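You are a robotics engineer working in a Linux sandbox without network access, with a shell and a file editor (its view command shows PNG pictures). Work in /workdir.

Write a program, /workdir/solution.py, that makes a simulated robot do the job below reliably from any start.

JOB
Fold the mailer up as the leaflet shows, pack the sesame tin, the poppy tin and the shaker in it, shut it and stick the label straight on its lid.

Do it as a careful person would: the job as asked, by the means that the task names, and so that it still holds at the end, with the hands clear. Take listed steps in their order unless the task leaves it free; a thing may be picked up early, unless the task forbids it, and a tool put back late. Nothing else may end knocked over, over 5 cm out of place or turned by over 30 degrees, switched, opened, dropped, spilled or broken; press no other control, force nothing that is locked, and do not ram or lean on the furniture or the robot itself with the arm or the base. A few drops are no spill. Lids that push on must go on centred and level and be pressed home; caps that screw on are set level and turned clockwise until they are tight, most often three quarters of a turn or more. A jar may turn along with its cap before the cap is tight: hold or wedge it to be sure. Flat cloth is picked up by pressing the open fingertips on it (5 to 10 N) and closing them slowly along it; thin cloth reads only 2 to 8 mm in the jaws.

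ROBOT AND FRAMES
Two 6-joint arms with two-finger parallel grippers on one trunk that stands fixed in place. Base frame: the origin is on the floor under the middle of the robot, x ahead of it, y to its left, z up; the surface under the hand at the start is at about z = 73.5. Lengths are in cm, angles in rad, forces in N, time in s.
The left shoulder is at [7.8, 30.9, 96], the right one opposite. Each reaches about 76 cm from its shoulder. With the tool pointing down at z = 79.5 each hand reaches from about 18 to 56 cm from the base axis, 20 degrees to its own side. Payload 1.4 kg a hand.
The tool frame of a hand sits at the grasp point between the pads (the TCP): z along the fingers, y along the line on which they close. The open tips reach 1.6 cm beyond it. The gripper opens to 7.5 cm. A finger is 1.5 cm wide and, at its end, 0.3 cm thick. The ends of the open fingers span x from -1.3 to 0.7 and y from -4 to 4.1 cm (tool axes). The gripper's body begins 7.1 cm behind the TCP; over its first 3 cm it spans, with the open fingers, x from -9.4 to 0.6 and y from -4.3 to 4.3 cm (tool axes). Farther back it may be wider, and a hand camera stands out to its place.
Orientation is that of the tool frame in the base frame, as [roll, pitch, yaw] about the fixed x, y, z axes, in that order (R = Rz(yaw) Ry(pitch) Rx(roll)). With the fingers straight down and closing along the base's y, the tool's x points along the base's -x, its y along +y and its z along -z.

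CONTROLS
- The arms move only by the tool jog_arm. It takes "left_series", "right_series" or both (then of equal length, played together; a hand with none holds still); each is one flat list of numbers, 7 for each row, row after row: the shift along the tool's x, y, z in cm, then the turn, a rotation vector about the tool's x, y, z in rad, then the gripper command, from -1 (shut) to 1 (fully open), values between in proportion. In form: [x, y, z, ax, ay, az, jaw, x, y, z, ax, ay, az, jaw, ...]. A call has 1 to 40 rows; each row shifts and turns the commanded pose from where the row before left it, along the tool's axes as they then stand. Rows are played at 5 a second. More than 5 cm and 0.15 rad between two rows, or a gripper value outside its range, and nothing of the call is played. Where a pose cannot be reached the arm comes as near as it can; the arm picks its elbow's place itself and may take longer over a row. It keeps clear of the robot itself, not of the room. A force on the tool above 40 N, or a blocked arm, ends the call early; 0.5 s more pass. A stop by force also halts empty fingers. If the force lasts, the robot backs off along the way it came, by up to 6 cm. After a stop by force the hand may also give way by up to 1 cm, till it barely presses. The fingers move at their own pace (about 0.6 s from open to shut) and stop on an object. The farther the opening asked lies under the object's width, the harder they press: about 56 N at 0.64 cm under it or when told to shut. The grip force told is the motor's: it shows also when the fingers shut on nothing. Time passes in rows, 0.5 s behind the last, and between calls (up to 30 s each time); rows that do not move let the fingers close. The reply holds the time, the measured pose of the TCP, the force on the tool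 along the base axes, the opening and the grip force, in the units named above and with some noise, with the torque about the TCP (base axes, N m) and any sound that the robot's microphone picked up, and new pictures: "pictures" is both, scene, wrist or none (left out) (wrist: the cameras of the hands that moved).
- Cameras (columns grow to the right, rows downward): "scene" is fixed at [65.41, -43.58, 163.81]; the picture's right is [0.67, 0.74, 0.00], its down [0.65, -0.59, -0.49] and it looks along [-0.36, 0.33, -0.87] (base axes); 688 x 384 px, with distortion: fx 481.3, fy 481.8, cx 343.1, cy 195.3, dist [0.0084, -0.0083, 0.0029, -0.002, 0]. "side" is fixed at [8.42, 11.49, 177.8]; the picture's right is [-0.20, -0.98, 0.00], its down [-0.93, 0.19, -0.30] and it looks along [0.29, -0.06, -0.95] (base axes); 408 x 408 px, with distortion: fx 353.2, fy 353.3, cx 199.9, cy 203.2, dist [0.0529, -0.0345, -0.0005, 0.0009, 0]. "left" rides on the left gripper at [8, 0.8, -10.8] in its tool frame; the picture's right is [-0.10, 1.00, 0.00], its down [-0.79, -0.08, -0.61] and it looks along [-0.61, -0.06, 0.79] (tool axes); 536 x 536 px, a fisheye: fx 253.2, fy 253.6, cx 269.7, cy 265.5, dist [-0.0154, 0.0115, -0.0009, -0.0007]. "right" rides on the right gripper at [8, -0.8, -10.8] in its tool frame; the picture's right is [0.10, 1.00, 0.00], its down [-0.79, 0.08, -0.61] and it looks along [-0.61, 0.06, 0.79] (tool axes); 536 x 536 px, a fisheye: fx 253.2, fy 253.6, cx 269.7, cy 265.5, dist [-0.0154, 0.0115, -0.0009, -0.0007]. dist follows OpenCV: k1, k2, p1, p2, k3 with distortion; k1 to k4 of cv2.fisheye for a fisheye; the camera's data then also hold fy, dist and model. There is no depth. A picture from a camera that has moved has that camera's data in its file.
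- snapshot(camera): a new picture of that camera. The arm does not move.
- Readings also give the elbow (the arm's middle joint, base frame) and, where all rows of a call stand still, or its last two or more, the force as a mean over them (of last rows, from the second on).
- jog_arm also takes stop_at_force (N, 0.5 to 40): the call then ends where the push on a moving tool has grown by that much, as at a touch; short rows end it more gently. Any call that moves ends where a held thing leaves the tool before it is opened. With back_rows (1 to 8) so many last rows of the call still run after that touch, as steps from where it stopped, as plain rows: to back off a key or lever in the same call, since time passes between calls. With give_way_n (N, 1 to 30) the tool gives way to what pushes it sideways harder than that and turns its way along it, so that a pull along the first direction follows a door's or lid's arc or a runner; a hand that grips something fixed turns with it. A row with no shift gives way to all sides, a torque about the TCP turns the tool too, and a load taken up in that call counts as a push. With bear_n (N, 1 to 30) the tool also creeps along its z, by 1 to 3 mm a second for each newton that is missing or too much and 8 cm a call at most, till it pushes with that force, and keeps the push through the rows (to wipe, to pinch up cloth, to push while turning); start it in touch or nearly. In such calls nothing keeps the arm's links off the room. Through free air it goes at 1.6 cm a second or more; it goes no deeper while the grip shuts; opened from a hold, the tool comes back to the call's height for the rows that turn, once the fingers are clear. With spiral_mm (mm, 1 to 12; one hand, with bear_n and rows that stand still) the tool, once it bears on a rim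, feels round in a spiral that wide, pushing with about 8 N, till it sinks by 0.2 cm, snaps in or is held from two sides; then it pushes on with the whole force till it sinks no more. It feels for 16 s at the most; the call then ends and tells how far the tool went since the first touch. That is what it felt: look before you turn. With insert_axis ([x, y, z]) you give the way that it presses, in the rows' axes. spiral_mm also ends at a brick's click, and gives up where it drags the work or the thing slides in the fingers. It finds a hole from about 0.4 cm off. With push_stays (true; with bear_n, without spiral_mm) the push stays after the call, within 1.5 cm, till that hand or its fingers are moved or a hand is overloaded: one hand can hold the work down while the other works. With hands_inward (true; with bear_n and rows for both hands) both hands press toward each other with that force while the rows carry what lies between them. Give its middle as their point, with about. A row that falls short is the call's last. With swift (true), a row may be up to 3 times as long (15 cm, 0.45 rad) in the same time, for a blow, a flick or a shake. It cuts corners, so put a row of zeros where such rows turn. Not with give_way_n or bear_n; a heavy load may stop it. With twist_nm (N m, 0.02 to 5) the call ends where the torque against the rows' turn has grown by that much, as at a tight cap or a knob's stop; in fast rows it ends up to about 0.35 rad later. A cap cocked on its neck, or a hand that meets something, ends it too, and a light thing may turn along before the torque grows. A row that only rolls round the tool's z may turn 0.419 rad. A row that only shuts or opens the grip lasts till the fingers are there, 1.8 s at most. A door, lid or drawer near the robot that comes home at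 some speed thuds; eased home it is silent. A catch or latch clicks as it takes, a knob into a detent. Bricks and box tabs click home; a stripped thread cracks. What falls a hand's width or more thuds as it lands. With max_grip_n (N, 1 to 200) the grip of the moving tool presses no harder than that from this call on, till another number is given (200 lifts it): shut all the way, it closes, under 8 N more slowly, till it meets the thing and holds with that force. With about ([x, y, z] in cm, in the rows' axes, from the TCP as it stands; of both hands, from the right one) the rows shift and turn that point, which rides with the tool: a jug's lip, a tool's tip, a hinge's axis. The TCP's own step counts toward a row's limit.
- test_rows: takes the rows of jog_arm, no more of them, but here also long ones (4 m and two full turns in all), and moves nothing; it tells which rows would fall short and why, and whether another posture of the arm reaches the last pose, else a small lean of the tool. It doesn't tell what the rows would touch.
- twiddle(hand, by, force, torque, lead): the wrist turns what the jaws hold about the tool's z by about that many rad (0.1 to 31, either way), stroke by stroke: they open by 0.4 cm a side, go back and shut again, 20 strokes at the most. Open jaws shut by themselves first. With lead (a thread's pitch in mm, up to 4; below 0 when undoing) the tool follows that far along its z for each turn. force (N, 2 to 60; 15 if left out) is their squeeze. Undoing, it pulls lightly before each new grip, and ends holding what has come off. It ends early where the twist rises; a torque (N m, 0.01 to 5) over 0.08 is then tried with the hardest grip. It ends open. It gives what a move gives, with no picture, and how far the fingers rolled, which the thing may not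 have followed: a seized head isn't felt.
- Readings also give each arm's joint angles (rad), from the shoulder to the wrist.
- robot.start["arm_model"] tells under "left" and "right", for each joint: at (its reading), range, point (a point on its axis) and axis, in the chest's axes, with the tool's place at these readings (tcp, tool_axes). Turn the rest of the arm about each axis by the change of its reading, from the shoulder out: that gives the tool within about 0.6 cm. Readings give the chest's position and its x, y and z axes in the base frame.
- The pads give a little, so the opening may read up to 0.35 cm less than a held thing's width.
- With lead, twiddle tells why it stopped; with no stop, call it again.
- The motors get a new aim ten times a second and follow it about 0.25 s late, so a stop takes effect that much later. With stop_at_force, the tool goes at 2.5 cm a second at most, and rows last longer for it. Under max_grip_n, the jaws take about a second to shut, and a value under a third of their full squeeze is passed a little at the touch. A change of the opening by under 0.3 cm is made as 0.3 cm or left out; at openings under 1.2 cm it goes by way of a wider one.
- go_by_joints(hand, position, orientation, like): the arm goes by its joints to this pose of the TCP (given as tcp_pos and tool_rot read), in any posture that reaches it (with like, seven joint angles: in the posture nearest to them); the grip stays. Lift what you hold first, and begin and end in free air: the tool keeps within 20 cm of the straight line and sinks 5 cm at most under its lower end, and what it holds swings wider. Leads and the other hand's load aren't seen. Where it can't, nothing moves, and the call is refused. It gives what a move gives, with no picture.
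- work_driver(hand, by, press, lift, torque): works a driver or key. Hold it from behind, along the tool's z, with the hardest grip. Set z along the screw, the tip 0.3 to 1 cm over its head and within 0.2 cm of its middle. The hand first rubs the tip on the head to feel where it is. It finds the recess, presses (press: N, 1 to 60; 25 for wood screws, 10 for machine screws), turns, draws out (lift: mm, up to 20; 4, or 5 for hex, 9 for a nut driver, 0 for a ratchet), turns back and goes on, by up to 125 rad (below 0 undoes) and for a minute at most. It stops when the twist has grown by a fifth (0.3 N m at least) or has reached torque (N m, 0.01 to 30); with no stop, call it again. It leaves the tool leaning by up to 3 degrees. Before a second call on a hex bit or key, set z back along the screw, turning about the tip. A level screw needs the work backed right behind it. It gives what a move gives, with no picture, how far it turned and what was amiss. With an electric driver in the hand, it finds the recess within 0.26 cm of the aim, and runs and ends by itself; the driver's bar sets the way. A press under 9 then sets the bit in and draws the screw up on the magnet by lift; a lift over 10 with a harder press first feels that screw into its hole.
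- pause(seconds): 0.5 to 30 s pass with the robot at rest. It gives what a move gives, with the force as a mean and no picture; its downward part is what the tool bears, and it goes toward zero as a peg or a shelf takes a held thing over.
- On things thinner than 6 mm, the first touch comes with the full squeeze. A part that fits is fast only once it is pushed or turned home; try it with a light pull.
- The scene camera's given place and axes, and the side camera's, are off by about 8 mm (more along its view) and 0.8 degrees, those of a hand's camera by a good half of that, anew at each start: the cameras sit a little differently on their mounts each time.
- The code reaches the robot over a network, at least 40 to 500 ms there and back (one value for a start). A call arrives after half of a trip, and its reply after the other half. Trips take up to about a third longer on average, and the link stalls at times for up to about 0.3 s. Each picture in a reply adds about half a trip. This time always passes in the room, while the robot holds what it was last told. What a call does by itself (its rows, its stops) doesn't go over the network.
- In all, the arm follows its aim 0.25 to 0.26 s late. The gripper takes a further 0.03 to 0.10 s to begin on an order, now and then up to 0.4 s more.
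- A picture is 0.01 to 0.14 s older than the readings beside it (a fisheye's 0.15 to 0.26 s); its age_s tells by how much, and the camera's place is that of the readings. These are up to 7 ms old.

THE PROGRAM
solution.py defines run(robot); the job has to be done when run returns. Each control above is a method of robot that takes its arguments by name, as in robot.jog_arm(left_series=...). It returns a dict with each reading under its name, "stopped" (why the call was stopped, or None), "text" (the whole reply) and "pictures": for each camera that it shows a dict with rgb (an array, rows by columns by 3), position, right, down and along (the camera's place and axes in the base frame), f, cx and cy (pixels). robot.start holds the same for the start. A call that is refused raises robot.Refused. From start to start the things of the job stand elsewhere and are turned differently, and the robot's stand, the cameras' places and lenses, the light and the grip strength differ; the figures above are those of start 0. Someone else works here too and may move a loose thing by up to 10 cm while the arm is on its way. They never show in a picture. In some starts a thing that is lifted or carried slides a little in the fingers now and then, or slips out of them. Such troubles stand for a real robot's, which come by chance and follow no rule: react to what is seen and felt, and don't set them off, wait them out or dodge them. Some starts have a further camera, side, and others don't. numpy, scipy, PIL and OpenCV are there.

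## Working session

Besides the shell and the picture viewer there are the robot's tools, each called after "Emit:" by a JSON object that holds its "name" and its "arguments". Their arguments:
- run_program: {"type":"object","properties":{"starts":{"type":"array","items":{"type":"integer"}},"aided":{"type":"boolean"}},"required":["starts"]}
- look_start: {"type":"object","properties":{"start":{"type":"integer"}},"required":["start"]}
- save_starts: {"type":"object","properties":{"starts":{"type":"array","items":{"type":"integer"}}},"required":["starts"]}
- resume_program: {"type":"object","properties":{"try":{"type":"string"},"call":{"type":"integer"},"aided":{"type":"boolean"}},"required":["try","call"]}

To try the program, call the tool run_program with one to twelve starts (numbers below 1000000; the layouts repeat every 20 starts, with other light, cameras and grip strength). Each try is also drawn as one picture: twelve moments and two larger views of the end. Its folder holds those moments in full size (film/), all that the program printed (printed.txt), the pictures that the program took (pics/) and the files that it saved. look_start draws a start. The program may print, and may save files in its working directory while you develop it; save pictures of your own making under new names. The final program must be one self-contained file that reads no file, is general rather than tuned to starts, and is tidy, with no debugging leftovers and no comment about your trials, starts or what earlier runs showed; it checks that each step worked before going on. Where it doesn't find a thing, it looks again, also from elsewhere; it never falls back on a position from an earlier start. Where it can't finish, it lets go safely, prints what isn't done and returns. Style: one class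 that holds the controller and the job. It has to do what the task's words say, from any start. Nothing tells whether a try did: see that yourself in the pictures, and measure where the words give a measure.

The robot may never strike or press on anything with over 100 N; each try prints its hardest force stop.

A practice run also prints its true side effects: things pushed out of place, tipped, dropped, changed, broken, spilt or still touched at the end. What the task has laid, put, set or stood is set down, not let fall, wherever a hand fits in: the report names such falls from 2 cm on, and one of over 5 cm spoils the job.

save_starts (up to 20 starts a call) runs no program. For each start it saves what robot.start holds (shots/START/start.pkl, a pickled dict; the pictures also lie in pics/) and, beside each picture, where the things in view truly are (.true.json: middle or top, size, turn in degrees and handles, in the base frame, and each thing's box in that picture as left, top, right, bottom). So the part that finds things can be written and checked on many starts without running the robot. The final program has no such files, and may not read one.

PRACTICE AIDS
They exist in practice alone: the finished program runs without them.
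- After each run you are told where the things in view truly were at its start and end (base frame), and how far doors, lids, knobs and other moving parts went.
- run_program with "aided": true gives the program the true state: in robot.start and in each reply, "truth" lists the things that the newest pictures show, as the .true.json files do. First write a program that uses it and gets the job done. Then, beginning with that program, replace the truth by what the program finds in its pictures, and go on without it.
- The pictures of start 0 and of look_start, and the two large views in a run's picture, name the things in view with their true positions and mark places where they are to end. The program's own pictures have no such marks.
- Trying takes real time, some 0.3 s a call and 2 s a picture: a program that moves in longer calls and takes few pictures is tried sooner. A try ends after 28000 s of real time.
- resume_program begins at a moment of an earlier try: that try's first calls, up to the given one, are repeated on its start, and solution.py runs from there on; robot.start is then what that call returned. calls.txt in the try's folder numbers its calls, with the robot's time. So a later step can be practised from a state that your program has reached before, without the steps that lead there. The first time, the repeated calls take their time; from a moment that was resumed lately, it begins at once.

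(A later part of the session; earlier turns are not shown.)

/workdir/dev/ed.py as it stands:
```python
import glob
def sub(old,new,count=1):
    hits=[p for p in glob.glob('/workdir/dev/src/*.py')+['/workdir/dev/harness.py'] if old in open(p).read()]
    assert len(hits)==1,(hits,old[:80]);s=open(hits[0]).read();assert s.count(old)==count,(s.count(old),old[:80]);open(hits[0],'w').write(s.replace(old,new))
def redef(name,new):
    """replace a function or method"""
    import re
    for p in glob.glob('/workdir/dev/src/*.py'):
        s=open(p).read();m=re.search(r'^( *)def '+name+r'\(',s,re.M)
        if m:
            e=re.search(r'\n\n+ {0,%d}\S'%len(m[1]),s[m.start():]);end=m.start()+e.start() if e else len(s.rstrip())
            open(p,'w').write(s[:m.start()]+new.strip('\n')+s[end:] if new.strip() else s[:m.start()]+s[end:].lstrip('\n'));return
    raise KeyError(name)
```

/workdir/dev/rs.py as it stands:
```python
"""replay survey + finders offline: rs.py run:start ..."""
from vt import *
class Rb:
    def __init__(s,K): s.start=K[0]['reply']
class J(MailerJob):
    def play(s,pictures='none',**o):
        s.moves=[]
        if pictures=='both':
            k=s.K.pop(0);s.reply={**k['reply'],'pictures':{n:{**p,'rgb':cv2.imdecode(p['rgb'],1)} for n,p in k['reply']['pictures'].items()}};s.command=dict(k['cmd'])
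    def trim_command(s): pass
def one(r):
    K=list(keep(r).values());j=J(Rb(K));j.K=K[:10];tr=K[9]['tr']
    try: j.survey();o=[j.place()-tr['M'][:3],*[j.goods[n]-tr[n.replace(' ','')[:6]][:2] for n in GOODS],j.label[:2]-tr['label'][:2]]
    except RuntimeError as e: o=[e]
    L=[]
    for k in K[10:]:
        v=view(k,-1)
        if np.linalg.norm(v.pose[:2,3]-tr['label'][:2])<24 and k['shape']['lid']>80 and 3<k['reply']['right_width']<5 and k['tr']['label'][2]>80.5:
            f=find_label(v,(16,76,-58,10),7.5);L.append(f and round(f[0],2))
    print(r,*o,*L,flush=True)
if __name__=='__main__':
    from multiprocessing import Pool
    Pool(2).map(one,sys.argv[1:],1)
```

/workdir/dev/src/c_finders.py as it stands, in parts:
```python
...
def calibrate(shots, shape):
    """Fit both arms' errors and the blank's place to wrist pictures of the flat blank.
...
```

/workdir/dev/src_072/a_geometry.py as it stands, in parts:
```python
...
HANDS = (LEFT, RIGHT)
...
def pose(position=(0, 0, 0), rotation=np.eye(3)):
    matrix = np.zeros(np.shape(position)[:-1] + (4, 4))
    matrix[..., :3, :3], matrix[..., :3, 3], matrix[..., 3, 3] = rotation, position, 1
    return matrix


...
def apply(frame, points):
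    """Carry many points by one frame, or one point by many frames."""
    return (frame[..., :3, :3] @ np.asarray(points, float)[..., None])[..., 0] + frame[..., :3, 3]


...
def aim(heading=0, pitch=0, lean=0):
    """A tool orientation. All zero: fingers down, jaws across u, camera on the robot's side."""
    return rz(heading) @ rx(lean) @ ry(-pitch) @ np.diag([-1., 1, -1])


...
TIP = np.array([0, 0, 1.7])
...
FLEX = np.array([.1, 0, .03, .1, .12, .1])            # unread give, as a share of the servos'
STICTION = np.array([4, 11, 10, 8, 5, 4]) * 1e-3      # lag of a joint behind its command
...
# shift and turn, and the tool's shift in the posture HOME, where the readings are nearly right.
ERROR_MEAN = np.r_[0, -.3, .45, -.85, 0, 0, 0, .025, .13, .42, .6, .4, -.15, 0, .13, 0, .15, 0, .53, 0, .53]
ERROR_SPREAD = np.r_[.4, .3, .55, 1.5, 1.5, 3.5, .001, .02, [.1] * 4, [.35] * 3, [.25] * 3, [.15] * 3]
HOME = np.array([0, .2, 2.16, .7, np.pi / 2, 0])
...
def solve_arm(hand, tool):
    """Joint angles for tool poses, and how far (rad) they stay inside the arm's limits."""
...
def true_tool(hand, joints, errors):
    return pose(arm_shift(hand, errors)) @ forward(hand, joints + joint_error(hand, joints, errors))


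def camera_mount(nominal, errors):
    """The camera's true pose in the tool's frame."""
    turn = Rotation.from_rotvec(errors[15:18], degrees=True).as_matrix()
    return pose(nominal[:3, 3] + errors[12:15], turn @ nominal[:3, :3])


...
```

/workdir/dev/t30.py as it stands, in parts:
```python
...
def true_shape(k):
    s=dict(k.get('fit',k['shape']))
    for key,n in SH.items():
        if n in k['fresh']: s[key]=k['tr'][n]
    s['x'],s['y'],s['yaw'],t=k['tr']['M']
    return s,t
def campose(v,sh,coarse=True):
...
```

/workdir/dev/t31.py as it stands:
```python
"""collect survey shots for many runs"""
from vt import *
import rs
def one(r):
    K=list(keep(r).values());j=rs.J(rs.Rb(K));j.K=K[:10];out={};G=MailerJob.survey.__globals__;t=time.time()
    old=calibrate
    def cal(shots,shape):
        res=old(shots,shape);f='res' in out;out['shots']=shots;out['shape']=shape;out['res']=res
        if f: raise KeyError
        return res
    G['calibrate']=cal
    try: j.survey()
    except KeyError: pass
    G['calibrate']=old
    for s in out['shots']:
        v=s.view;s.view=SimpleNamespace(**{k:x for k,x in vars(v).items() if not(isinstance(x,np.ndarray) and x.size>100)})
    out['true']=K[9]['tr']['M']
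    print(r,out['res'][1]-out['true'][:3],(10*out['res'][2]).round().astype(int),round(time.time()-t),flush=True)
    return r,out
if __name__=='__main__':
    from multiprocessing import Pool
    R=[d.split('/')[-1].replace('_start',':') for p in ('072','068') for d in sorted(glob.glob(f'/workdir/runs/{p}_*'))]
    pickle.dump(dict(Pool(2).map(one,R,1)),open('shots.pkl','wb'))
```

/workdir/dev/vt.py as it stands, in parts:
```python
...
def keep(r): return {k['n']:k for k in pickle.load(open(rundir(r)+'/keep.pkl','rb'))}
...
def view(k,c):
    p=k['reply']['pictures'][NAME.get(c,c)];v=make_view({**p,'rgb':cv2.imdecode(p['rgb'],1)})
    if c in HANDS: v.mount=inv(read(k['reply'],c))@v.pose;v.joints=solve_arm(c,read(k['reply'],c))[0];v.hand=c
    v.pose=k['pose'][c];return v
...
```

```bash
cd /workdir/dev; cat > t38.py <<'E'
from vt import *
S=pickle.load(open('shots.pkl','rb'));O=pickle.load(open('shots_old.pkl','rb'))
seen={int(r.split(':')[1])%20:r for r in S}
ERROR_SPREAD[3]=2.2;ERROR_SPREAD[14]=.5;ERROR_MEAN[12:18]=0
def f(r): return calibrate(S[r]['shots'],S[r]['shape'])
from multiprocessing import Pool
for it in range(4):
    with Pool(2) as p: R=dict(zip(seen.values(),p.map(f,list(seen.values()))))
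    E=np.array([R[r][0][h] for r in R for h in HANDS]);print(E.mean(0),'\n',((E-ERROR_MEAN)/ERROR_SPREAD).std(0))
    for i in (1,2,3,7,8,9,18,20): ERROR_MEAN[i]+=1.5*(E[:,i].mean()-ERROR_MEAN[i])*(1 if i!=3 else .6)
np.set_printoptions(precision=3);print(ERROR_MEAN);np.set_printoptions(precision=2)
print('place err',np.array([R[r][1]-S[r]['true'][:3] for r in R]).mean(0))
for name,p,rot in (('down',(35,10,75),aim()),('p45',(35,8,76),aim(0,45)),('p-30',(45,8,76),aim(0,-30)),('lean',(35,14,76),aim(0,0,-45)),('h90',(35,14,76),aim(-90,40))):
    q=solve_arm(1,pose(p,rot))[0];d=np.array([(apply(true_tool(h,q,R[r][0][h]),TIP)-apply(true_tool(h,q,O[r]['res'][0][h]),TIP))*[1,h,1] for r in R for h in HANDS]);print(name,d.mean(0),d.std(0),abs(d).max(0))
E
OMP_NUM_THREADS=1 python3 t38.py
```

```text
[ 0.06 -0.41  0.75 -1.18  0.16 -0.15  0.    0.02  0.15  0.43  0.6   0.4   0.08  0.02 -0.05 -0.    0.08  0.    0.53  0.    0.53] 
 [0.69 0.28 0.35 0.96 0.94 0.81 0.   0.28 0.38 0.21 0.11 0.   1.05 0.65 1.02 0.9  0.67 0.14 0.3  0.65 0.28]
[ 0.04 -0.54  1.06 -1.41  0.16 -0.18  0.    0.02  0.15  0.42  0.6   0.4   0.07  0.02 -0.05 -0.01  0.09  0.    0.53 -0.    0.52] 
 [0.69 0.28 0.35 0.96 0.93 0.81 0.   0.28 0.38 0.21 0.11 0.   1.05 0.65 1.02 0.9  0.67 0.13 0.3  0.57 0.28]
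[ 0.03 -0.64  1.25 -1.5   0.16 -0.19  0.    0.03  0.15  0.42  0.6   0.4   0.07  0.02 -0.06 -0.01  0.1   0.    0.53  0.    0.51] 
 [0.69 0.29 0.35 0.96 0.93 0.81 0.   0.28 0.37 0.21 0.11 0.   1.05 0.65 1.02 0.9  0.67 0.13 0.3  0.53 0.29]
[ 0.02 -0.72  1.38 -1.56  0.15 -0.2   0.    0.03  0.14  0.41  0.6   0.4   0.06  0.02 -0.06 -0.01  0.1   0.    0.53 -0.    0.5 ] 
 [0.69 0.29 0.35 0.96 0.93 0.81 0.   0.28 0.37 0.21 0.11 0.   1.05 0.65 1.02 0.9  0.67 0.13 0.3  0.49 0.29]
[ 0.    -0.751  1.424 -1.549  0.     0.     0.     0.033  0.136  0.409  0.6    0.4    0.     0.     0.     0.     0.     0.     0.53   0.     0.494]
place err [ 0.1  -0.02  0.05]
down [0.1  0.04 0.04] [0.09 0.06 0.06] [0.44 0.24 0.21]
p45 [0.1  0.11 0.07] [0.12 0.07 0.16] [0.54 0.35 0.48]
p-30 [ 0.24 -0.03  0.03] [0.07 0.06 0.08] [0.55 0.18 0.41]
lean [ 0.04 -0.02  0.06] [0.11 0.03 0.06] [0.48 0.11 0.16]
h90 [0.05 0.01 0.05] [0.1  0.03 0.09] [0.43 0.09 0.24]
```

```bash
cd /workdir/dev; cat > p.py <<'E'
from ed import *
sub("ERROR_MEAN = np.r_[0, -.3, .45, -.85, 0, 0, 0, .025, .13, .42, .6, .4, -.15, 0, .13, 0, .15, 0, .53, 0, .53]","ERROR_MEAN = np.r_[0, -.72, 1.38, -1.55, 0, 0, 0, .03, .14, .41, .6, .4, [0] * 6, .45, 0, .5]")
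sub("ERROR_SPREAD = np.r_[.4, .3, .55, 1.5, 1.5, 3.5, .001, .02, [.1] * 4, [.35] * 3, [.25] * 3, [.15] * 3]","ERROR_SPREAD = np.r_[.4, .3, .55, 2.2, 1.5, 3.5, .001, .02, [.1] * 4, .35, .3, .5, [.25] * 3, [.15] * 3]")
E
python3 p.py; OMP_NUM_THREADS=1 python3 t31.py >/dev/null; cat > t36.py <<'E'
from t30 import *
S=pickle.load(open('shots.pkl','rb'));O=pickle.load(open('shots_old.pkl','rb'))
def one(r):
    for k in list(keep(r).values())[10:]:
        if list(k.get('spread',{}))==['back'] and k['n']<55:
            sh,t=true_shape(k)
            if t>1: continue
            v=view(k,-1);row=[r,k['n']]
            for D in (O,S):
                e=D[r]['res'][0][-1];q=v.joints;st=solve_arm(-1,k['cmd'][-1])[0]-q
                v.pose=true_tool(-1,q-FLEX*(st-np.clip(st,-STICTION,STICTION)),e)@camera_mount(v.mount,e);row+=[campose(v,sh)[0]]
            print(*row)
        elif k.get('spread',{}).get('back')==8: 
            sh,t=true_shape(k);v=view(k,-1);row=[r,k['n'],'*']
            for D in (O,S):
                e=D[r]['res'][0][-1];q=v.joints;st=solve_arm(-1,k['cmd'][-1])[0]-q
                v.pose=true_tool(-1,q-FLEX*(st-np.clip(st,-STICTION,STICTION)),e)@camera_mount(v.mount,e);row+=[campose(v,sh)[0]]
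            print(*row)
for r in ('072:83','068:63','068:43','072:84','072:91','072:94','072:87'): one(r)
E
OMP_NUM_THREADS=1 python3 t36.py
```

```text
072:83 44 [ 0.3 -0.1 -0.1 -0.1  0.6 -0.1] [-0.5 -0.  -0.  -0.1 -0.6 -0.2]
072:83 78 * [ 1.5 -0.7 -0.5 -2.4  1.   0.6] [ 0.4 -0.5 -0.5 -1.3 -0.3  0.5]
072:83 91 * [-0.3 -1.3  0.7  1.5 -0.9 -1. ] [0. 0. 0. 0. 0. 0.]
072:83 104 * [ 1.2 -0.6  0.1 -1.6  2.6  1.2] [ 0.1 -0.3  0.2 -0.6  1.4  1.1]
072:83 117 * [ 1.2 -0.3 -0.7 -2.7  0.6 -0.1] [ 0.1 -0.1 -0.7 -1.6 -0.6 -0.1]
068:63 47 [ 0.5 -0.1  0.  -0.2  0.7  0.4] [-0.3 -0.1  0.1 -0.2 -0.4  0.3]
068:63 97 * [ 1.3 -0.8 -0.3 -2.2  1.7  0.7] [ 0.4 -0.6 -0.3 -1.3  0.3  0.6]
068:43 44 [ 0.7 -0.2  0.1  0.   1.8  0.2] [-0.2 -0.2  0.1  0.  -0.1  0.2]
068:43 77 * [ 1.5 -0.7 -0.7 -2.3  1.2  0.5] [ 0.4 -0.4 -0.5 -1.1 -0.7  0.3]
072:84 41 [-0.3 -0.2 -0.4  0.7 -0.3 -0.1] [-0.3 -0.2 -0.3  0.8 -0.1 -0.1]
072:84 77 * [ 0.1 -0.2 -0.3  0.  -0.3  0.2] [ 0.2 -0.1 -0.4  0.  -0.2  0.3]
072:91 48 [ 0.2  0.   0.2 -0.2  0.5  0.2] [-0.2  0.1  0.1 -0.1 -0.2  0.4]
072:91 84 * [ 0.4 -0.  -0.3 -0.8  0.2 -0.1] [-0.1  0.1  0.1  0.2  0.8  0.5]
072:94 44 [ 0.   0.1  0.1  0.1  0.  -0. ] [-0.2  0.1  0.   0.  -0.2  0.2]
072:94 77 * [ 0.5  0.2 -0.7 -1.   0.  -0. ] [ 0.3  0.2 -0.6 -0.8 -0.3  0.2]
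072:87 47 [-0.6  0.1 -0.2  0.1 -1.   0.1] [-0.5  0.1 -0.1  0.3 -0.5  0.1]
072:87 83 * [ 0.1 -0.1 -0.4 -0.2 -0.1  0.2] [ 0.1 -0.  -0.5 -0.1  0.2  0.3]
```

```bash
cd /workdir/dev; sed -n '1,/def lift_side_flap/p' src/e_job.py
```

```text
    def make_room(self, usual, action, *arguments):
        """Bring the mailer to where an action has room, and clear the containers out of its way."""
        side = self.side
        for _ in range(3):
            script = self.rehearse(action, *arguments)
            place = self.best_place(script, usual)[1]
            balls = self.margins(script, on_table(*place) @ np.linalg.inv(script.frame))[1]
            there, self.side = np.allclose(place, self.place()), 1
            if not there:
                path = self.best_path(place)
                balls += self.margins(self.rehearse(self.carry, path))[1]
            swept = cKDTree(np.concatenate([centres[centres[..., 2] - radii < TABLE + 4.5][:, :2]
                                            for centres, radii in balls]))
            for name in sorted(self.goods, key=lambda name: -self.goods[name][1]):
                if swept.query(self.goods[name])[0] < 5:
                    self.set_aside(name, swept)
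                    self.look()
            if not there:
                self.carry(path)
                self.look()
            self.side = side
            if there:
                return

    def fold(self, what, action, usual, hoped, side=1, needs=None):
        """Repeat an action till the creases in `hoped` {crease: (usual angle, least)} are folded.

        `needs` is another such fold that has to be there before each attempt.
        """
        self.felt -= set(hoped)
        for attempt in range(ATTEMPTS + 1):
            if all(crease in self.felt if least is FELT else self.shape[crease] >= least
                   for crease, (_, least) in hoped.items()):
                return
            self.require(attempt < ATTEMPTS, f"could not {what}")
            if needs:
                self.fold(*needs)
            self.side, self.attempt = side, attempt
            passed = self.guarded(what, self.make_room, usual, action) and self.guarded(what, action)
            self.side = 1
            self.shape.update({crease: hoped[crease][0] for crease in self.felt.intersection(hoped)})
            self.look({crease: hoped[crease][0] for crease in hoped if crease not in self.felt}, passed)

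    def repeat(self, what, action, *arguments, check=None):
        """Repeat an action till it goes through or, if there is a check, till that is met."""
        for self.attempt in range(ATTEMPTS):
            passed = self.guarded(what, action, *arguments)
            if self.table is not None:
                self.look()
            if check(*arguments) if check else passed:
                return
        raise RuntimeError(f"could not {what}")

    def guarded(self, what, action, *arguments):
        """Do an action and tell whether it went through; if not, let go."""
        try:
            action(*arguments)
            self.play()
        except RuntimeError as trouble:
            print(f"While trying to {what}: {trouble}")
            self.let_go()
            return False
        return True

    # ------------------------------------------------------------ moving the mailer

    def best_path(self, place):
        """Places along which the mailer gets to another one with most room."""
        start = self.place()
        shares = np.linspace(0, 1, int(np.linalg.norm((place - start) * [1, 1, .45]) / 2.5) + 2)[1:]
        paths = [start + (place - start) * shares[:, None] ** np.array(delays)
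                 for delays in ((1, 1, 1), (2, 1, 1), (1, 1, 2), (2, .7, 2), (1, .7, 3), (3, .7, 1))]
        return min(paths, key=lambda path: round(self.crowding(self.rehearse(self.carry, path)), 1))

    def carry(self, path):
        """Take the mailer along the table, in the way that its state allows."""
        self.side = 1
        if self.shape["lid"] > 22:
            self.turn_box(path)
        elif self.shape["front"] > 70:
            self.hold_front(-2.5, 0)
            for stop in path:
                self.set_place(stop)
                self.to(RIGHT, [-DEPTH, -2.5, 3.2], aim(90, 25), speed=1)
                self.keep_away(LEFT, together=True)
                self.note_card()
            self.release_front(-2.5)
        else:
            self.slide_blank(path)

    def slide_blank(self, path):
        """Two fingertips press on the blank and push it along the table."""
        x, _, yaw = self.place()
        farthest = 9 if max(self.shape["back ear", hand] for hand in HANDS) < 10 else 2
        spots = {hand: np.array([np.clip((30 - x + 12.5 * hand * sin(yaw)) / cos(yaw), -1, farthest),
                                 12.5 * hand, CARD]) for hand in HANDS}

        def fingertips(offset, push=0, before=np.eye(4), speed=3):
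            for hand, spot in spots.items():
                way = spot - apply(before, spot)
                self.to(hand, spot + offset, aim(-60 * hand - self.shape["yaw"], 12), 0, contact=TIP,
                        force=push * (.9 * way / max(np.linalg.norm(way), .5) - Z), speed=speed,
                        together=hand == RIGHT)

        fingertips(11 * Z)
        fingertips(2.5 * Z)
        self.confirm()
        fingertips(0, speed=.6)
        fingertips(0, 5)
        for stop in path:
            before = np.linalg.inv(on_table(*stop)) @ self.frame
            self.set_place(stop)
            fingertips(0, 5, before, .8)
            self.note_card()
        fingertips(0, 1)
        fingertips(11 * Z)

    def turn_box(self, path):
        grip, spot = ry(-12) @ aim(-90, 30 if self.shape["lid"] > 80 else 46), np.array([0, 11.4, 3])
        self.both([0, 14, 10], grip, 6, contact=TIP)
        self.both(spot + 2 * Y)
        self.both(spot, force=-4 * Y, speed=.7)
        for stop in path:
            self.set_place(stop)
            self.both(spot, grip, force=-4 * Y, speed=1)
            self.note_card()
        self.both(spot + 2 * Y)
        self.both([-3, 15, 10])

    def hold_front(self, v, push, pitch=25, height=3):
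        """The right hand pinches the standing front wall and presses the box on the table."""
        spot, grip = np.array([-DEPTH, v, height]), aim(90, pitch)
        self.to(RIGHT, [-7, -14, 11], grip, 4.5, contact=TIP)
        self.to(RIGHT, spot - 6 * grip[:, 2])
        self.confirm()
        self.to(RIGHT, spot, speed=2)
        self.jaws(RIGHT, 0)
        self.to(RIGHT, force=-push * Z)
        self.play()
        self.require(self.opening(RIGHT) > .1, "the front wall was missed")

    def release_front(self, v):
        self.to(RIGHT)
        self.jaws(RIGHT, 3)
        self.to(RIGHT, [-DEPTH, v - 2, 9.5])
        self.to(RIGHT, [-6, -17, 13], aim(50, 15))

    # ------------------------------------------------------------ folding the tray
    # Card springs back to about half the angle it was bent to, so creases are folded too far.

    def fold_back_ear(self):
        """One hand pins the blank; the other lifts the ear by its edge and lays it right over."""
        crease, reach, pin = np.array([8, EAR, 0]), 5.32, np.array([8, -5, CARD])
        edge = crease + reach * Y
        self.to(RIGHT, pin + 10 * Z, aim(0, 10, 15), 0, contact=TIP)
        self.to(LEFT, edge + Y + 8 * Z, aim(0, 0, -8), 4, contact=finger(4), together=True)
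        self.to(RIGHT, pin + 2 * Z)
        self.to(LEFT, edge + Y + 2 * Z, together=True)
        self.confirm()
        self.to(RIGHT, pin, speed=.6)
        self.to(RIGHT, force=-16 * Z)
        if self.angle("back ear") < 14:
            push = 8 + min(self.attempt, 3)
            self.to(LEFT, edge + .8 * Y, speed=.5)
            self.to(LEFT, force=-3 * Z)
            self.to(LEFT, edge, force=-3 * Z - 2 * Y, speed=.4)
            self.to(LEFT, force=-5 * Z - push * Y)
            self.to(RIGHT, force=-16 * Z + .3 * push * Y, together=True)
            self.play()
            self.to(LEFT, force=-2 * Z - push * Y)
            self.to(LEFT, force=-push * Y)
            for share in np.linspace(0, 1, 19)[1:]:
                turn = rx(46 * (.6 * share + .4 * share ** 2))
                self.to(LEFT, crease + reach * turn @ Y, force=turn @ [0, push * (.3 * share - 1), .7 + share])
            self.to(LEFT, crease + (reach + .7) * turn @ Y)
            self.to(RIGHT, force=-16 * Z, together=True)
            self.to(LEFT, edge + 1.5 * Y + 3 * Z)
            self.play()

        def under_ear(angle):
            return crease + CARD * Z + rx(angle) @ [0, reach - 1.3, -.3]

        self.to(LEFT, edge + .8 * Y + .5 * Z, aim(0, 3, -28), 3, contact=finger(3), speed=.8)
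        self.to(LEFT, edge - .6 * Y + .55 * Z, speed=1)
        for angle in range(20, 180, 20):
            self.to(LEFT, under_ear(angle), aim(0, 3, np.interp(angle, [20, 100], [-28, -12])),
                    force=2 * rx(angle) @ Z)
        self.to(LEFT, under_ear(180), force=-2 * Z)
        self.to(LEFT, force=-6 * Z)
        self.wait(5)
        for angle in (150, 120, 90, 70):
            self.to(LEFT, under_ear(angle) + .3 * Z)
        self.to(LEFT, crease + 3 * Y + 9 * Z)
        self.to(RIGHT)
        self.to(RIGHT, pin + 10 * Z)

    def raise_walls(self):
        """Twist the back wall up by its ear, tip the base up by it, and bend the front wall over."""
        home, start, spot = self.place(), self.shape["back"], np.array([8.45, EAR, 2.44])

        def twist(angle, up=0, **options):
            # The hand needs more room toward the trunk as it tilts, and the lid leaves it more.
            if angle > start:
                self.set_place(home + max(0, 34 - home[0]) * np.clip(angle / 35 - .4, 0, 1) * X)
            else:
                self.set_place(home)
            self.to(LEFT, apply(hinge(BACK_CREASE, ry(-angle)), spot) + up * Z, aim(0, angle + 2 * up - 21),
                    contact=TIP, **options)

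        self.to(LEFT, apply(hinge(BACK_CREASE, ry(-start)), spot) + [-1, 0, 9], aim(0, start - 5), 4, contact=TIP)
        self.keep_away(RIGHT, together=True)
        twist(start, 5)
        self.confirm()
        twist(start)
        self.jaws(LEFT, 0)
        self.play()
        self.require(self.opening(LEFT) > .1, "the back ear was missed")
        for angle in np.linspace(start, 80, 6)[1:]:
            twist(angle, force=-np.interp(angle, [45, 80], [1.5, 7]) * Z)
        self.wait(16)
        self.require(self.gauge("back", {"back": 80}, {"back": 45, "x": home[0]}) > 68, "the back ear slipped")
        for angle in (60, 45, 30, 15, 0):
            twist(angle)
        twist(0, force=-2 * Z)
        tilt = self.gauge("tilt", {"tilt": 39, "back": 0})
        self.require(25 < tilt < 60, "the base didn't tip up")

        def edge(tip):
            return apply(hinge(BACK_CREASE, ry(tip)), [-11.4, 2.5, CARD / 2])

        def bend(tip, angle, **options):
            crease = apply(hinge(BACK_CREASE, ry(tip)), [-DEPTH, 2.5, CARD / 2])
            self.to(RIGHT, crease + 3.6 * ry(angle) @ -X, ry(angle - 90) @ aim(90, 35), contact=TIP, **options)

        self.to(RIGHT, [-4, -14, 18], aim(60, 25), 6, contact=finger(6))
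        self.to(RIGHT, edge(tilt) + [-1.2, 0, 2.5], aim(90, 35))
        self.to(RIGHT, edge(tilt) + [-1.2, 0, -2.2], speed=2)
        for tip in np.linspace(tilt, 72, 4):
            self.to(RIGHT, edge(tip) - 2.2 * Z, speed=1.2)
        self.wait(2)
        self.to(RIGHT, edge(72) + [.3, 0, -2.3], width=0, contact=TIP)
        self.wait(3)
        self.play()
        self.require(self.opening(RIGHT) > .1, "the front wall was missed")
        self.jaws(LEFT, 3)
        self.to(LEFT, [10, 11, 9], aim(0, -8))
        self.to(LEFT, [8, 24, 13], aim(0, 18))
        bend(85, 95, force=[2, 0, -7])
        bend(97, 105, force=[4, 0, -10])
        self.wait(24)
        for tip, angle in ((70, 88), (45, 85), (22, 85)):
            bend(tip, angle)
        bend(0, 88, force=-3 * Z)
        bend(0, 110, force=-8 * Z)
        self.wait(5)
        bend(0, 80)
        self.jaws(RIGHT, 4.5)
        self.to(RIGHT, [-6.5, 0, 9.5])
        self.to(RIGHT, [-4, -15, 13], aim(50, 15))

    def crease_front(self):
        """One hand rolls the front wall down onto the base and the other presses it nearly flat."""
        crease, grip = np.array([-DEPTH, 0, CARD / 2]), aim(90, 35)

        def bend(angle, radius=3.6, v=2.5, **options):
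            self.to(RIGHT, crease + ry(angle) @ [-radius, v, 0], ry(angle - 90) @ grip, contact=TIP, **options)

        def press(angle, push=0, slant=0, gap=0):
            self.to(LEFT, crease + ry(angle) @ [-4.3, 9, -.35 - gap], aim(-25, 14, -13), 0,
                    force=-push * ry(-slant) @ Z, contact=TIP, speed=2)

        def follow(angle):
            # The blank slides along a little with the hand.
            self.shape["front"] = angle
            self.set_place(self.place() + self.frame[:3, 0])
            self.confirm(follow=True)

        over = crease + [-4.6 * cos(self.shape["front"]), 2.5, 9]
        self.to(RIGHT, over - 4 * Y, grip, 5, contact=TIP)
        self.confirm()
        self.to(RIGHT, over - 6.2 * Z, speed=2)
        self.wait(1)
        bend(85, width=0)
        self.wait(3)
        follow(83)
        self.require(self.opening(RIGHT) > .1, "the front wall was missed")
        for angle in (90, 110, 125, 139):
            bend(angle, force=-angle / 14 * Z)
        follow(138)
        press(135, gap=5)
        press(135, gap=1)
        press(135)
        press(137, 14, 18)
        self.to(RIGHT, force=-2 * Z, together=True)
        self.play()
        press(145, 18, 10)
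        self.to(RIGHT, width=2.5, together=True)
        self.play()
        clear = 8 + np.clip(self.miss(LEFT)[0], 0, 2)
        bend(137, clear, speed=1.5)
        bend(130, clear + 1.5, -1)
        self.to(RIGHT, [-2, -8, 12], aim(90, 25))
        press(160, 22, 3)
        self.wait(15)
        self.play()
        ahead, _, above = self.miss(LEFT)
        press(135, 8, 10)
        press(115, 4, 20)
        press(95, gap=.5)
        press(85, gap=2)
        self.to(LEFT, [-8, 15, 10], aim(-45, 15))
        self.play()
        self.feel(["front"], abs(ahead) < 3 and -1.3 < above < .9, "the front wall wasn't pressed down")

    def sweep_front_ear(self):
        """The outer finger swings the ear in, and the jaws squeeze it against the front wall."""
        def go(point, width, **options):
            self.to(LEFT, point, aim(-90, 38), width, contact=finger(width), **options)

        def behind_ear(angle):
            return np.array([-DEPTH, EAR, 3]) + rz(-angle) @ [-.6, 3.6, 0]

        go(behind_ear(-50) + 7 * Z, 0)
        go(behind_ear(-50), 0)
        for angle in (-25, 0, 25, 50, 75, 100, 120):
            go(behind_ear(angle), max(0, behind_ear(angle)[0] + 6.6), force=rz(-angle) @ X, speed=1.2)
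        go([-3.2, 7.4, 3], 2.8, speed=1)
        go([-5.4, 7, 3], 0)
        self.wait(4)
        self.play()
        self.feel([("front ear", self.side)], .3 < self.opening(LEFT) < 1, "a front ear didn't fold")

    def fold_front_ears(self):
        self.hold_front(-5, 3)
        self.confirm(follow=True)
        self.sweep_front_ear()
        self.to(LEFT, force=-3 * Z)
        self.jaws(RIGHT, 3)
        self.to(RIGHT, [-DEPTH, -8, 9])
        self.side = -self.side
        self.sweep_front_ear()
        self.wait(10)
        for self.side in HANDS:
            self.to(LEFT, [-3.3, 9, 3], width=5.5, contact=TIP)
            self.wait(2)
            self.to(LEFT, [-3.5, 12.5, 3.5])
            self.to(LEFT, [-4, 16, 11])

    def lift_side_flap(self):
```

```bash
cd /workdir/dev; ./sh.py 072:82 4-4 | sed 's/ [ps][a-z]*=([^)]*)//g' | cut -c1-260 | head -60; ./sh.py 068:62 4-4 | sed 's/ [ps][a-z]*=([^)]*)//g' | cut -c1-260 | head -24
```

```text
#### 072_start82
== 4 raise the walls call 42 t 177 316 | P[33 5 0]
43 confirm | S457 .97 [.3 0 .5]
44 act M=(33.5,3.6,2,0) | S534 .99 [.2 .1 0] | P[33.7 3.7 2]
45 confirm | S465 .94 [.2 0 0]
46 raise_walls lw0.2
47 gauge le[.1 -.1 .5]w0.2 BW=81 M=(33.5,3.5,1,0) | S349 .82 [.2 0 -.4] BW=80~0/81
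48 gauge lw0.2 BW=39 M=(34.9,3.5,2,39) | S357 .94 [-1.1 -.1 -.4] tilt=40~0/?
49 raise_walls re[.9 .3 .5]w0.3 BW=71 FW=15 M=(37.4,3.7,2,71)
50 act re[2.9 -1 -3.2]w0.2 BW=88 FW=11 M=(44.4,3.6,1,89)
51 act FW=45 M=(33.3,4.1,4,39)
52 act
53 act | S501 .98 [-1.1 -.2 -.5] BW=-0~1/88? FW=32~1/45? tilt=40~0/? L=-0~2/0? | P[32.2 3.9 3.5]
54 confirm BW=39 | S375 .9 [-1.1 -.1 -.4]
55 raise_walls lw0.2
56 gauge le[.3 -.3 .9]w0.2 BW=82 LBE=93 M=(33.6,3.8,1,0) | S58 .21 [-7.4 -.9 8.7] BW=54~1/82
FAIL raise the walls the back ear slipped
57 let_go !! left hand SHORT: row 6 (row 6: the arm would meet the robot's body; short by 1.8 cm and .0 rad) le[3 -8.6 -2.4]w2.2 re[.2 -.1 -3.8] BW=40 LBE=91 M=(33.5,3.7,2,19)
58 regain_command !! left hand SHORT: row 1 (row 1: the arm would meet the robot's body; short by .4 cm and .0 rad) stopped in row 1 (left hand): the force on the tool changed by as much as was asked; the commanded pose now li [.6
59 act !! left hand SHORT: row 1 (row 1: the arm would meet the robot's body; short by 1.6 cm and .105 rad) le[-.5 -10.7 -5.3]w2.7 re[-1.7 -2.9 .5]
60 regain_command !! left hand SHORT: row 1 (row 1: the arm would meet the robot's body; short by .4 cm and .0 rad) stopped in row 1 (left hand): the force on the tool changed by as much as was asked; the commanded pose now li [1.
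FAIL stand back a pose was out of reach
61 let_go !! left hand SHORT: row 5 (row 5: the arm would meet the robot's body; short by 3.2 cm and .017 rad) le[3 -8.5 -4.2] re[.4 .1 -3.8]
62 regain_command !! left hand SHORT: row 1 (row 1: the arm would meet the robot's body; short by .5 cm and .0 rad) le[3 -8.5 -4.2]
63 regain_command !! stopped in row 2 (right hand): the force on the tool changed by as much as was asked; the commanded pose now l [.8, .1, -.6] re[.5 0 -3.7]
64 act !! left hand SHORT: row 1 (row 1: the arm would meet the robot's body; short by 1.9 cm and .105 rad) le[-.5 -10.6 -9.3] re[-1.3 -2.5 -3.5]
65 regain_command !! left hand SHORT: row 1 (row 1: the arm would meet the robot's body; short by .5 cm and .0 rad) stopped in row 1 (left hand): the force on the tool changed by as much as was asked; the commanded pose now li [.6
FAIL stand back a pose was out of reach
66 let_go !! left hand SHORT: row 5 (row 5: the arm would meet the robot's body; short by 3.3 cm and .017 rad) le[2.9 -8.5 -4.3] re[.3 0 -3.8]
67 regain_command !! left hand SHORT: row 1 (row 1: the arm would meet the robot's body; short by .4 cm and .0 rad) le[2.9 -8.5 -4.3]
68 regain_command !! stopped in row 2 (right hand): the force on the tool changed by as much as was asked; the commanded pose now l [.3, -.9, .2] re[.3 0 -3.7]
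69 act !! left hand SHORT: row 1 (row 1: the arm would meet the robot's body; short by 1.8 cm and .105 rad) le[-.5 -10.6 -7.4] re[-1.4 -2.1 -1.4]
70 regain_command !! left hand SHORT: row 1 (row 1: the arm would meet the robot's body; short by .5 cm and .0 rad) stopped in row 2 (left hand): the force on the tool changed by as much as was asked; the commanded pose now li [-.
FAIL stand back a pose was out of reach
71 let_go !! left hand SHORT: row 5 (row 5: the arm would meet the robot's body; short by 3.3 cm and .017 rad) le[2.9 -8.4 -4.4] re[.2 0 -3.8]
72 regain_command !! left hand SHORT: row 1 (row 1: the arm would meet the robot's body; short by .4 cm and .0 rad) stopped in row 2 (left hand): the force on the tool changed by as much as was asked; the commanded pose now li [-1
== GAVE UP the mailer wasn't recognised
#### 068_start62
== 4 raise the walls call 42 t 179 371 | P[33 5 0]
43 confirm | S458 .97 [.1 0 0]
44 act M=(33.4,4,2,0) | S520 .96 [.2 0 -.3] | P[33.6 4 1.7]
45 confirm | S506 .92 [.1 0 -.3]
46 raise_walls lw0.2 M=(33.5,3.8,2,0)
47 gauge le[.3 -.4 .6]w0.2 BW=82 M=(33.7,3.7,1,0) | S348 .81 [.2 -.1 -.4] BW=82~0/82
48 gauge lw0.2 BW=39 M=(35,3.6,3,38) | S321 .9 [-1.2 -.1 -.6] tilt=40~0/?
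49 raise_walls re[.9 .3 .4]w0.2 BW=71 FW=15 M=(37.4,3.8,2,70)
50 act re[1.7 .4 0]w0.2 BW=92 FW=8 M=(42.2,4.3,3,92)
51 act FW=54 M=(34.8,4,2,0)
52 act
53 act | S468 .97 [.1 -.1 .3] BW=43~1/92? FW=54~1/54? tilt=1~1/? L=3~2/0?
```

```bash
cd /workdir/dev; for r in 066 068 072; do ./sh.py $r 4-4 | sed 's/ [ps][a-z]*=([^)]*)//g' | grep -E '^####|,(8[5-9]|9[0-9])\)' | tr '\n' ' ' | sed 's/#### /\n/g' | cut -c1-120; done; sed -n '/def lift_side_flap/,/def best_grip/p' src/e_job.py
```

```text
068_start35 57 act re[3.2 .3 .2]w0.2 BW=92 FW=5 M=(42.9,1.7,-3,92) 
068_start43 47 act re[1.3 -.3 -1.1]w0.2 BW=92 FW=9 M=(42.1,1.5,7,93) 
068_start60 50 act re[1.4 .1 -.4]w0.2 BW=92 FW=7 LBE=89 M=(41.9,4.4,0,95) 
068_start61 47 act re[2.1 -.5 -1.6]w0.2 BW=92 FW=6 L=2 M=(39.2,8.3,0,94) 
068_start62 50 act re[1.7 .4 0]w0.2 BW=92 FW=8 M=(42.2,4.3,3,92) 
068_start63 51 act re[1.8 -.3 -.9]w0.2 BW=92 FW=7 M=(42.3,1.7,6,95) 
068_start65 47 act re[1.9 .1 -.7]w0.2 BW=92 FW=7 LOW=-1 M=(42.7,4.5,3,93) 
068_start70 48 act re[1.9 .5 -.1]w0.2 BW=92 FW=7 M=(42.9,1.6,5,92) 
068_start71 57 act re[1.1 0 -.9]w0.2 BW=92 FW=10 M=(40.9,7.6,-3,93) 
068_start73 47 act re[.7 .2 -.3]w0.2 BW=92 FW=9 L=2 M=(40,2.5,-3,95) 
068_start78 50 act re[1.6 -.1 -.5]w0.2 BW=92 FW=7 M=(42.3,4.1,0,94) 
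068_start79 45 act re[2.2 0 -.6]w0.2 BW=92 FW=7 M=(39.3,5.5,1,92) 

072_start82 50 act re[2.9 -1 -3.2]w0.2 BW=88 FW=11 M=(44.4,3.6,1,89) 
072_start83 48 act re[1.9 -.4 -1.2]w0.2 BW=92 FW=8 M=(42.9,1.6,6,94) 
072_start84 44 act re[1.2 -.2 -.5]w0.2 BW=92 FW=8 M=(38.6,3.6,5,94) 
072_start86 47 act !! head pan, tilt: [.059, 1.152] re[.7 .1 -.4]w0.2 BW=92 FW=5 L=5 M=(39.3,2.9,1,98) 
072_start87 50 act re[1.4 .1 -.6]w0.2 BW=92 FW=9 LOW=0 M=(40.7,1.3,3,93) 
072_start88 52 act re[2.2 .3 -.7]w0.2 BW=92 FW=7 LOW=-1 M=(43.2,3.8,-1,92) 
072_start89 50 act re[1.7 0 -.5]w0.2 BW=92 FW=8 M=(41.1,1.5,-2,93) 
072_start90 54 act re[1.9 .6 .1]w0.3 BW=92 FW=8 M=(42,3.8,1,92) 
072_start91 51 act re[1.1 .1 -.6]w0.2 BW=92 FW=10 M=(41.1,8.4,-1,93) 
072_start92 52 act re[1.7 .4 .1]w0.2 BW=92 FW=8 M=(42,2.9,-2,92) 
072_start94 47 act re[1.3 -1.1 -2.8]w0.2 BW=92 FW=5 M=(40.4,2.8,-2,99) 
072_start97 43 act re[2.4 -.2 -.9]w0.2 BW=92 FW=7 LBE=89 M=(42,6.4,1,93) 
    def lift_side_flap(self):
        """Rock the box onto the flap, which then stays off the table enough for a fingertip."""
        crease, spot = np.array([0, WIDTH, 0]), np.array([-DEPTH, 5, 2.6])
        self.keep_away(RIGHT, 31)
        self.side = -self.side
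        self.hold_front(-spot[1], 0, 5, spot[2])
        self.side = -self.side
        top = 47 + 3 * self.attempt
        for share in (1, 2, 3, 2, 1, 0):
            rock = hinge(crease, rx(-top * share / 3))
            self.to(LEFT, apply(rock, spot), rock[:3, :3] @ aim(-90, 5), force=-2 * Z)
            self.wait(12 * (share == 3))
            self.note_card(self.frame @ rock @ np.linalg.inv(self.frame))
        self.jaws(LEFT, 3)
        self.to(LEFT, spot + 7 * Z)

    def roll_side_wall(self):
        """Raise the side flap, roll it over the ears and push its tabs into their slots."""
        self.clicks = 0
        if self.shape["top", -self.side] > 60:
            self.to(RIGHT, [-1, -10.5, 10], aim(0, 30), 4, contact=TIP)
            self.confirm()
            self.to(RIGHT, [0, -10.5, 3], speed=2)
            self.jaws(RIGHT, 0)
            self.to(RIGHT, force=-8 * Z)
            self.confirm(follow=True)
        else:
            self.stand_back_wall_up()
        self.require(self.opening(RIGHT) > .1, "the box wasn't held")
        self.curl_side_flap()
        try:
            self.seat_tabs()
        except RuntimeError:
            if not self.clicks:
                raise
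        locked = ["front", "back"] + [(panel, self.side) for panel in ("outer", "top", "inner")]
        self.feel(locked, self.clicks, "the tabs didn't click")
        self.to(LEFT)
        self.jaws(LEFT, 3)
        self.to(LEFT, [-1, 10.5, 10])
        self.play(max_grip_n=200)
        self.to(RIGHT)
        self.jaws(RIGHT, 3)
        self.to(RIGHT, [-1, -10.5, 10], aim(0, 35))

    def outer_finger(self, v, height, width, lean, **options):
        self.to(LEFT, [0, v, height], aim(0, 30, -lean), width, contact=finger(width), **options)

    def curl_side_flap(self):
        """One fingertip raises the side flap and turns its inner half down; the other backs it."""
        def inner_finger(point, width, lean, pitch=30, **options):
            self.to(LEFT, point, aim(0, pitch, -lean), width, contact=finger(width, -1), **options)

        foot, top = np.array([0, WIDTH, CARD / 2]), np.array([0, WIDTH, 5.93])
        curl = min(90, self.angle("top") + self.angle("inner"))
        if curl < 25:
            inner_finger(foot + 19 * rx(42) @ Y, 0, 22, 10)
            inner_finger(foot + 13.3 * rx(7) @ Y, 0, 22, 10)
            inner_finger(foot + 11.2 * rx(8) @ Y, 0, 28, 10, speed=1)
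            for angle in (20, 35, 50, 65, 80, 88):
                inner_finger(foot + np.interp(angle, [10, 65], [11, 9.2]) * rx(angle) @ Y,
                             np.interp(angle, [40, 80], [0, 6.5]), np.interp(angle, [10, 50], [28, 45]),
                             np.interp(angle, [10, 50], [10, 30]), force=-angle / 50 * Y, speed=1.2)
        else:
            inner_finger(foot + 17 * rx(45) @ Y, 7, 35, 20)
            for angle in np.linspace(max(35, self.angle("outer") - 20), 88, 4):
                if curl < 70:
                    inner_finger(foot + rx(angle) @ (WALL * Y + rx(curl) @ [0, 3.4, -.4]), 6.5, 45, speed=1.2)
                else:
                    self.outer_finger(*(foot + rx(angle) @ [0, 5, -.3])[1:], 7.2, 45, speed=1.2)
        self.wait(3)
        for angle in np.arange(90, curl, -15)[::-1]:
            turn = rx(86 + angle)
            inner_finger(top + 3.4 * turn @ Y, 6.5, 45, force=(1.5 + angle / 90) * turn @ Z, speed=.8)
        self.outer_finger(11.2, 3.3, 4.8, 40)
        self.outer_finger(11.1, 3.1, 3.8, 28, force=-Z)
        self.outer_finger(11.1, 2.6, 3.4, 14, force=-Z)

    def seat_tabs(self):
        """Squeeze the rolled wall and, lightly shut, slide down it till its tabs click."""
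        for trial in range(4):
            self.outer_finger(11.1, 1.8, 3.2, 0, force=-2.5 * Z)
            self.wait(3)
            self.outer_finger(11, 1.8, 1.6, 0)
            self.to(LEFT, [0, 10.5, 1.8], width=0, contact=TIP)
            self.wait(2)
            self.play(max_grip_n=200)
            self.require(self.opening(LEFT) > .45, "the side wall didn't roll over")
            if self.holds(self.opening(LEFT) < 1.2):
                self.wait(2)
                self.to(LEFT, [0, 10.5, 1], force=-(18 + 3 * trial) * Z, speed=.2)
                self.wait(2)
                with suppress(RuntimeError):
                    self.play(max_grip_n=6 + 2 * trial)
                if self.holds(self.clicks):
                    return

    def stand_back_wall_up(self):
        """The right hand pinches its back ear and holds the back wall almost upright by it.

        Any farther, and the lid's wing is in the side flap's way; much less, and the ear is.
        """
        # The lid's long edges show the slope better than the wall's own.
        slack = np.clip(self.shape["lid"], -5, 5)
        start, spot = self.shape["back"] + slack, np.array([7.85, -EAR, 2.54])
        self.shape.update(back=start, lid=self.shape["lid"] - slack)

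        def on_ear(angle):
            return apply(hinge(BACK_CREASE, ry(-angle)), spot)

        def twist(angle, extra=0):
            self.to(RIGHT, on_ear(angle), aim(0, angle + extra - 40), force=(start - angle) / 6 * Z)

        self.to(RIGHT, on_ear(start) + [-1, 0, 7], aim(0, start - 28), 4, contact=TIP)
        self.confirm()
        twist(start)
        self.jaws(RIGHT, 0)
        for angle in np.linspace(start, 88.5, 5)[1:]:
            twist(angle)
        self.shape["back"], extra = 88, 0
        for _ in range(3):
            self.confirm(follow=True, creases=["back"])
            if self.shape["back"] > 85.5:
                break
            extra = min(extra + 88 - self.shape["back"], 10)
            twist(88.5, extra)
        self.require(self.shape["back"] > 82, "the back wall didn't come upright")

    # ------------------------------------------------------------ the containers

    def reach_for(self, spot, grip, onward=None):
        self.frame = on_table(*spot)
        self.to(LEFT, 11 * Z, grip, 7.5, contact=-.4 * X)
        self.to(LEFT, GRIP_HEIGHT * Z)
        if onward:
            self.to(LEFT, (GRIP_HEIGHT + 2) * Z)
            onward(grip)

    def bring_to(self, spot, grip, height):
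        self.frame = on_table(*spot, bearing(spot - shoulder(LEFT)[:2]) - bearing(-grip[:, 0]))
        self.to(LEFT, height * Z, grip, speed=2)
        self.to(LEFT, GRIP_HEIGHT * Z, speed=.7)

    def best_grip(self, name, pitches, onward=None):
```

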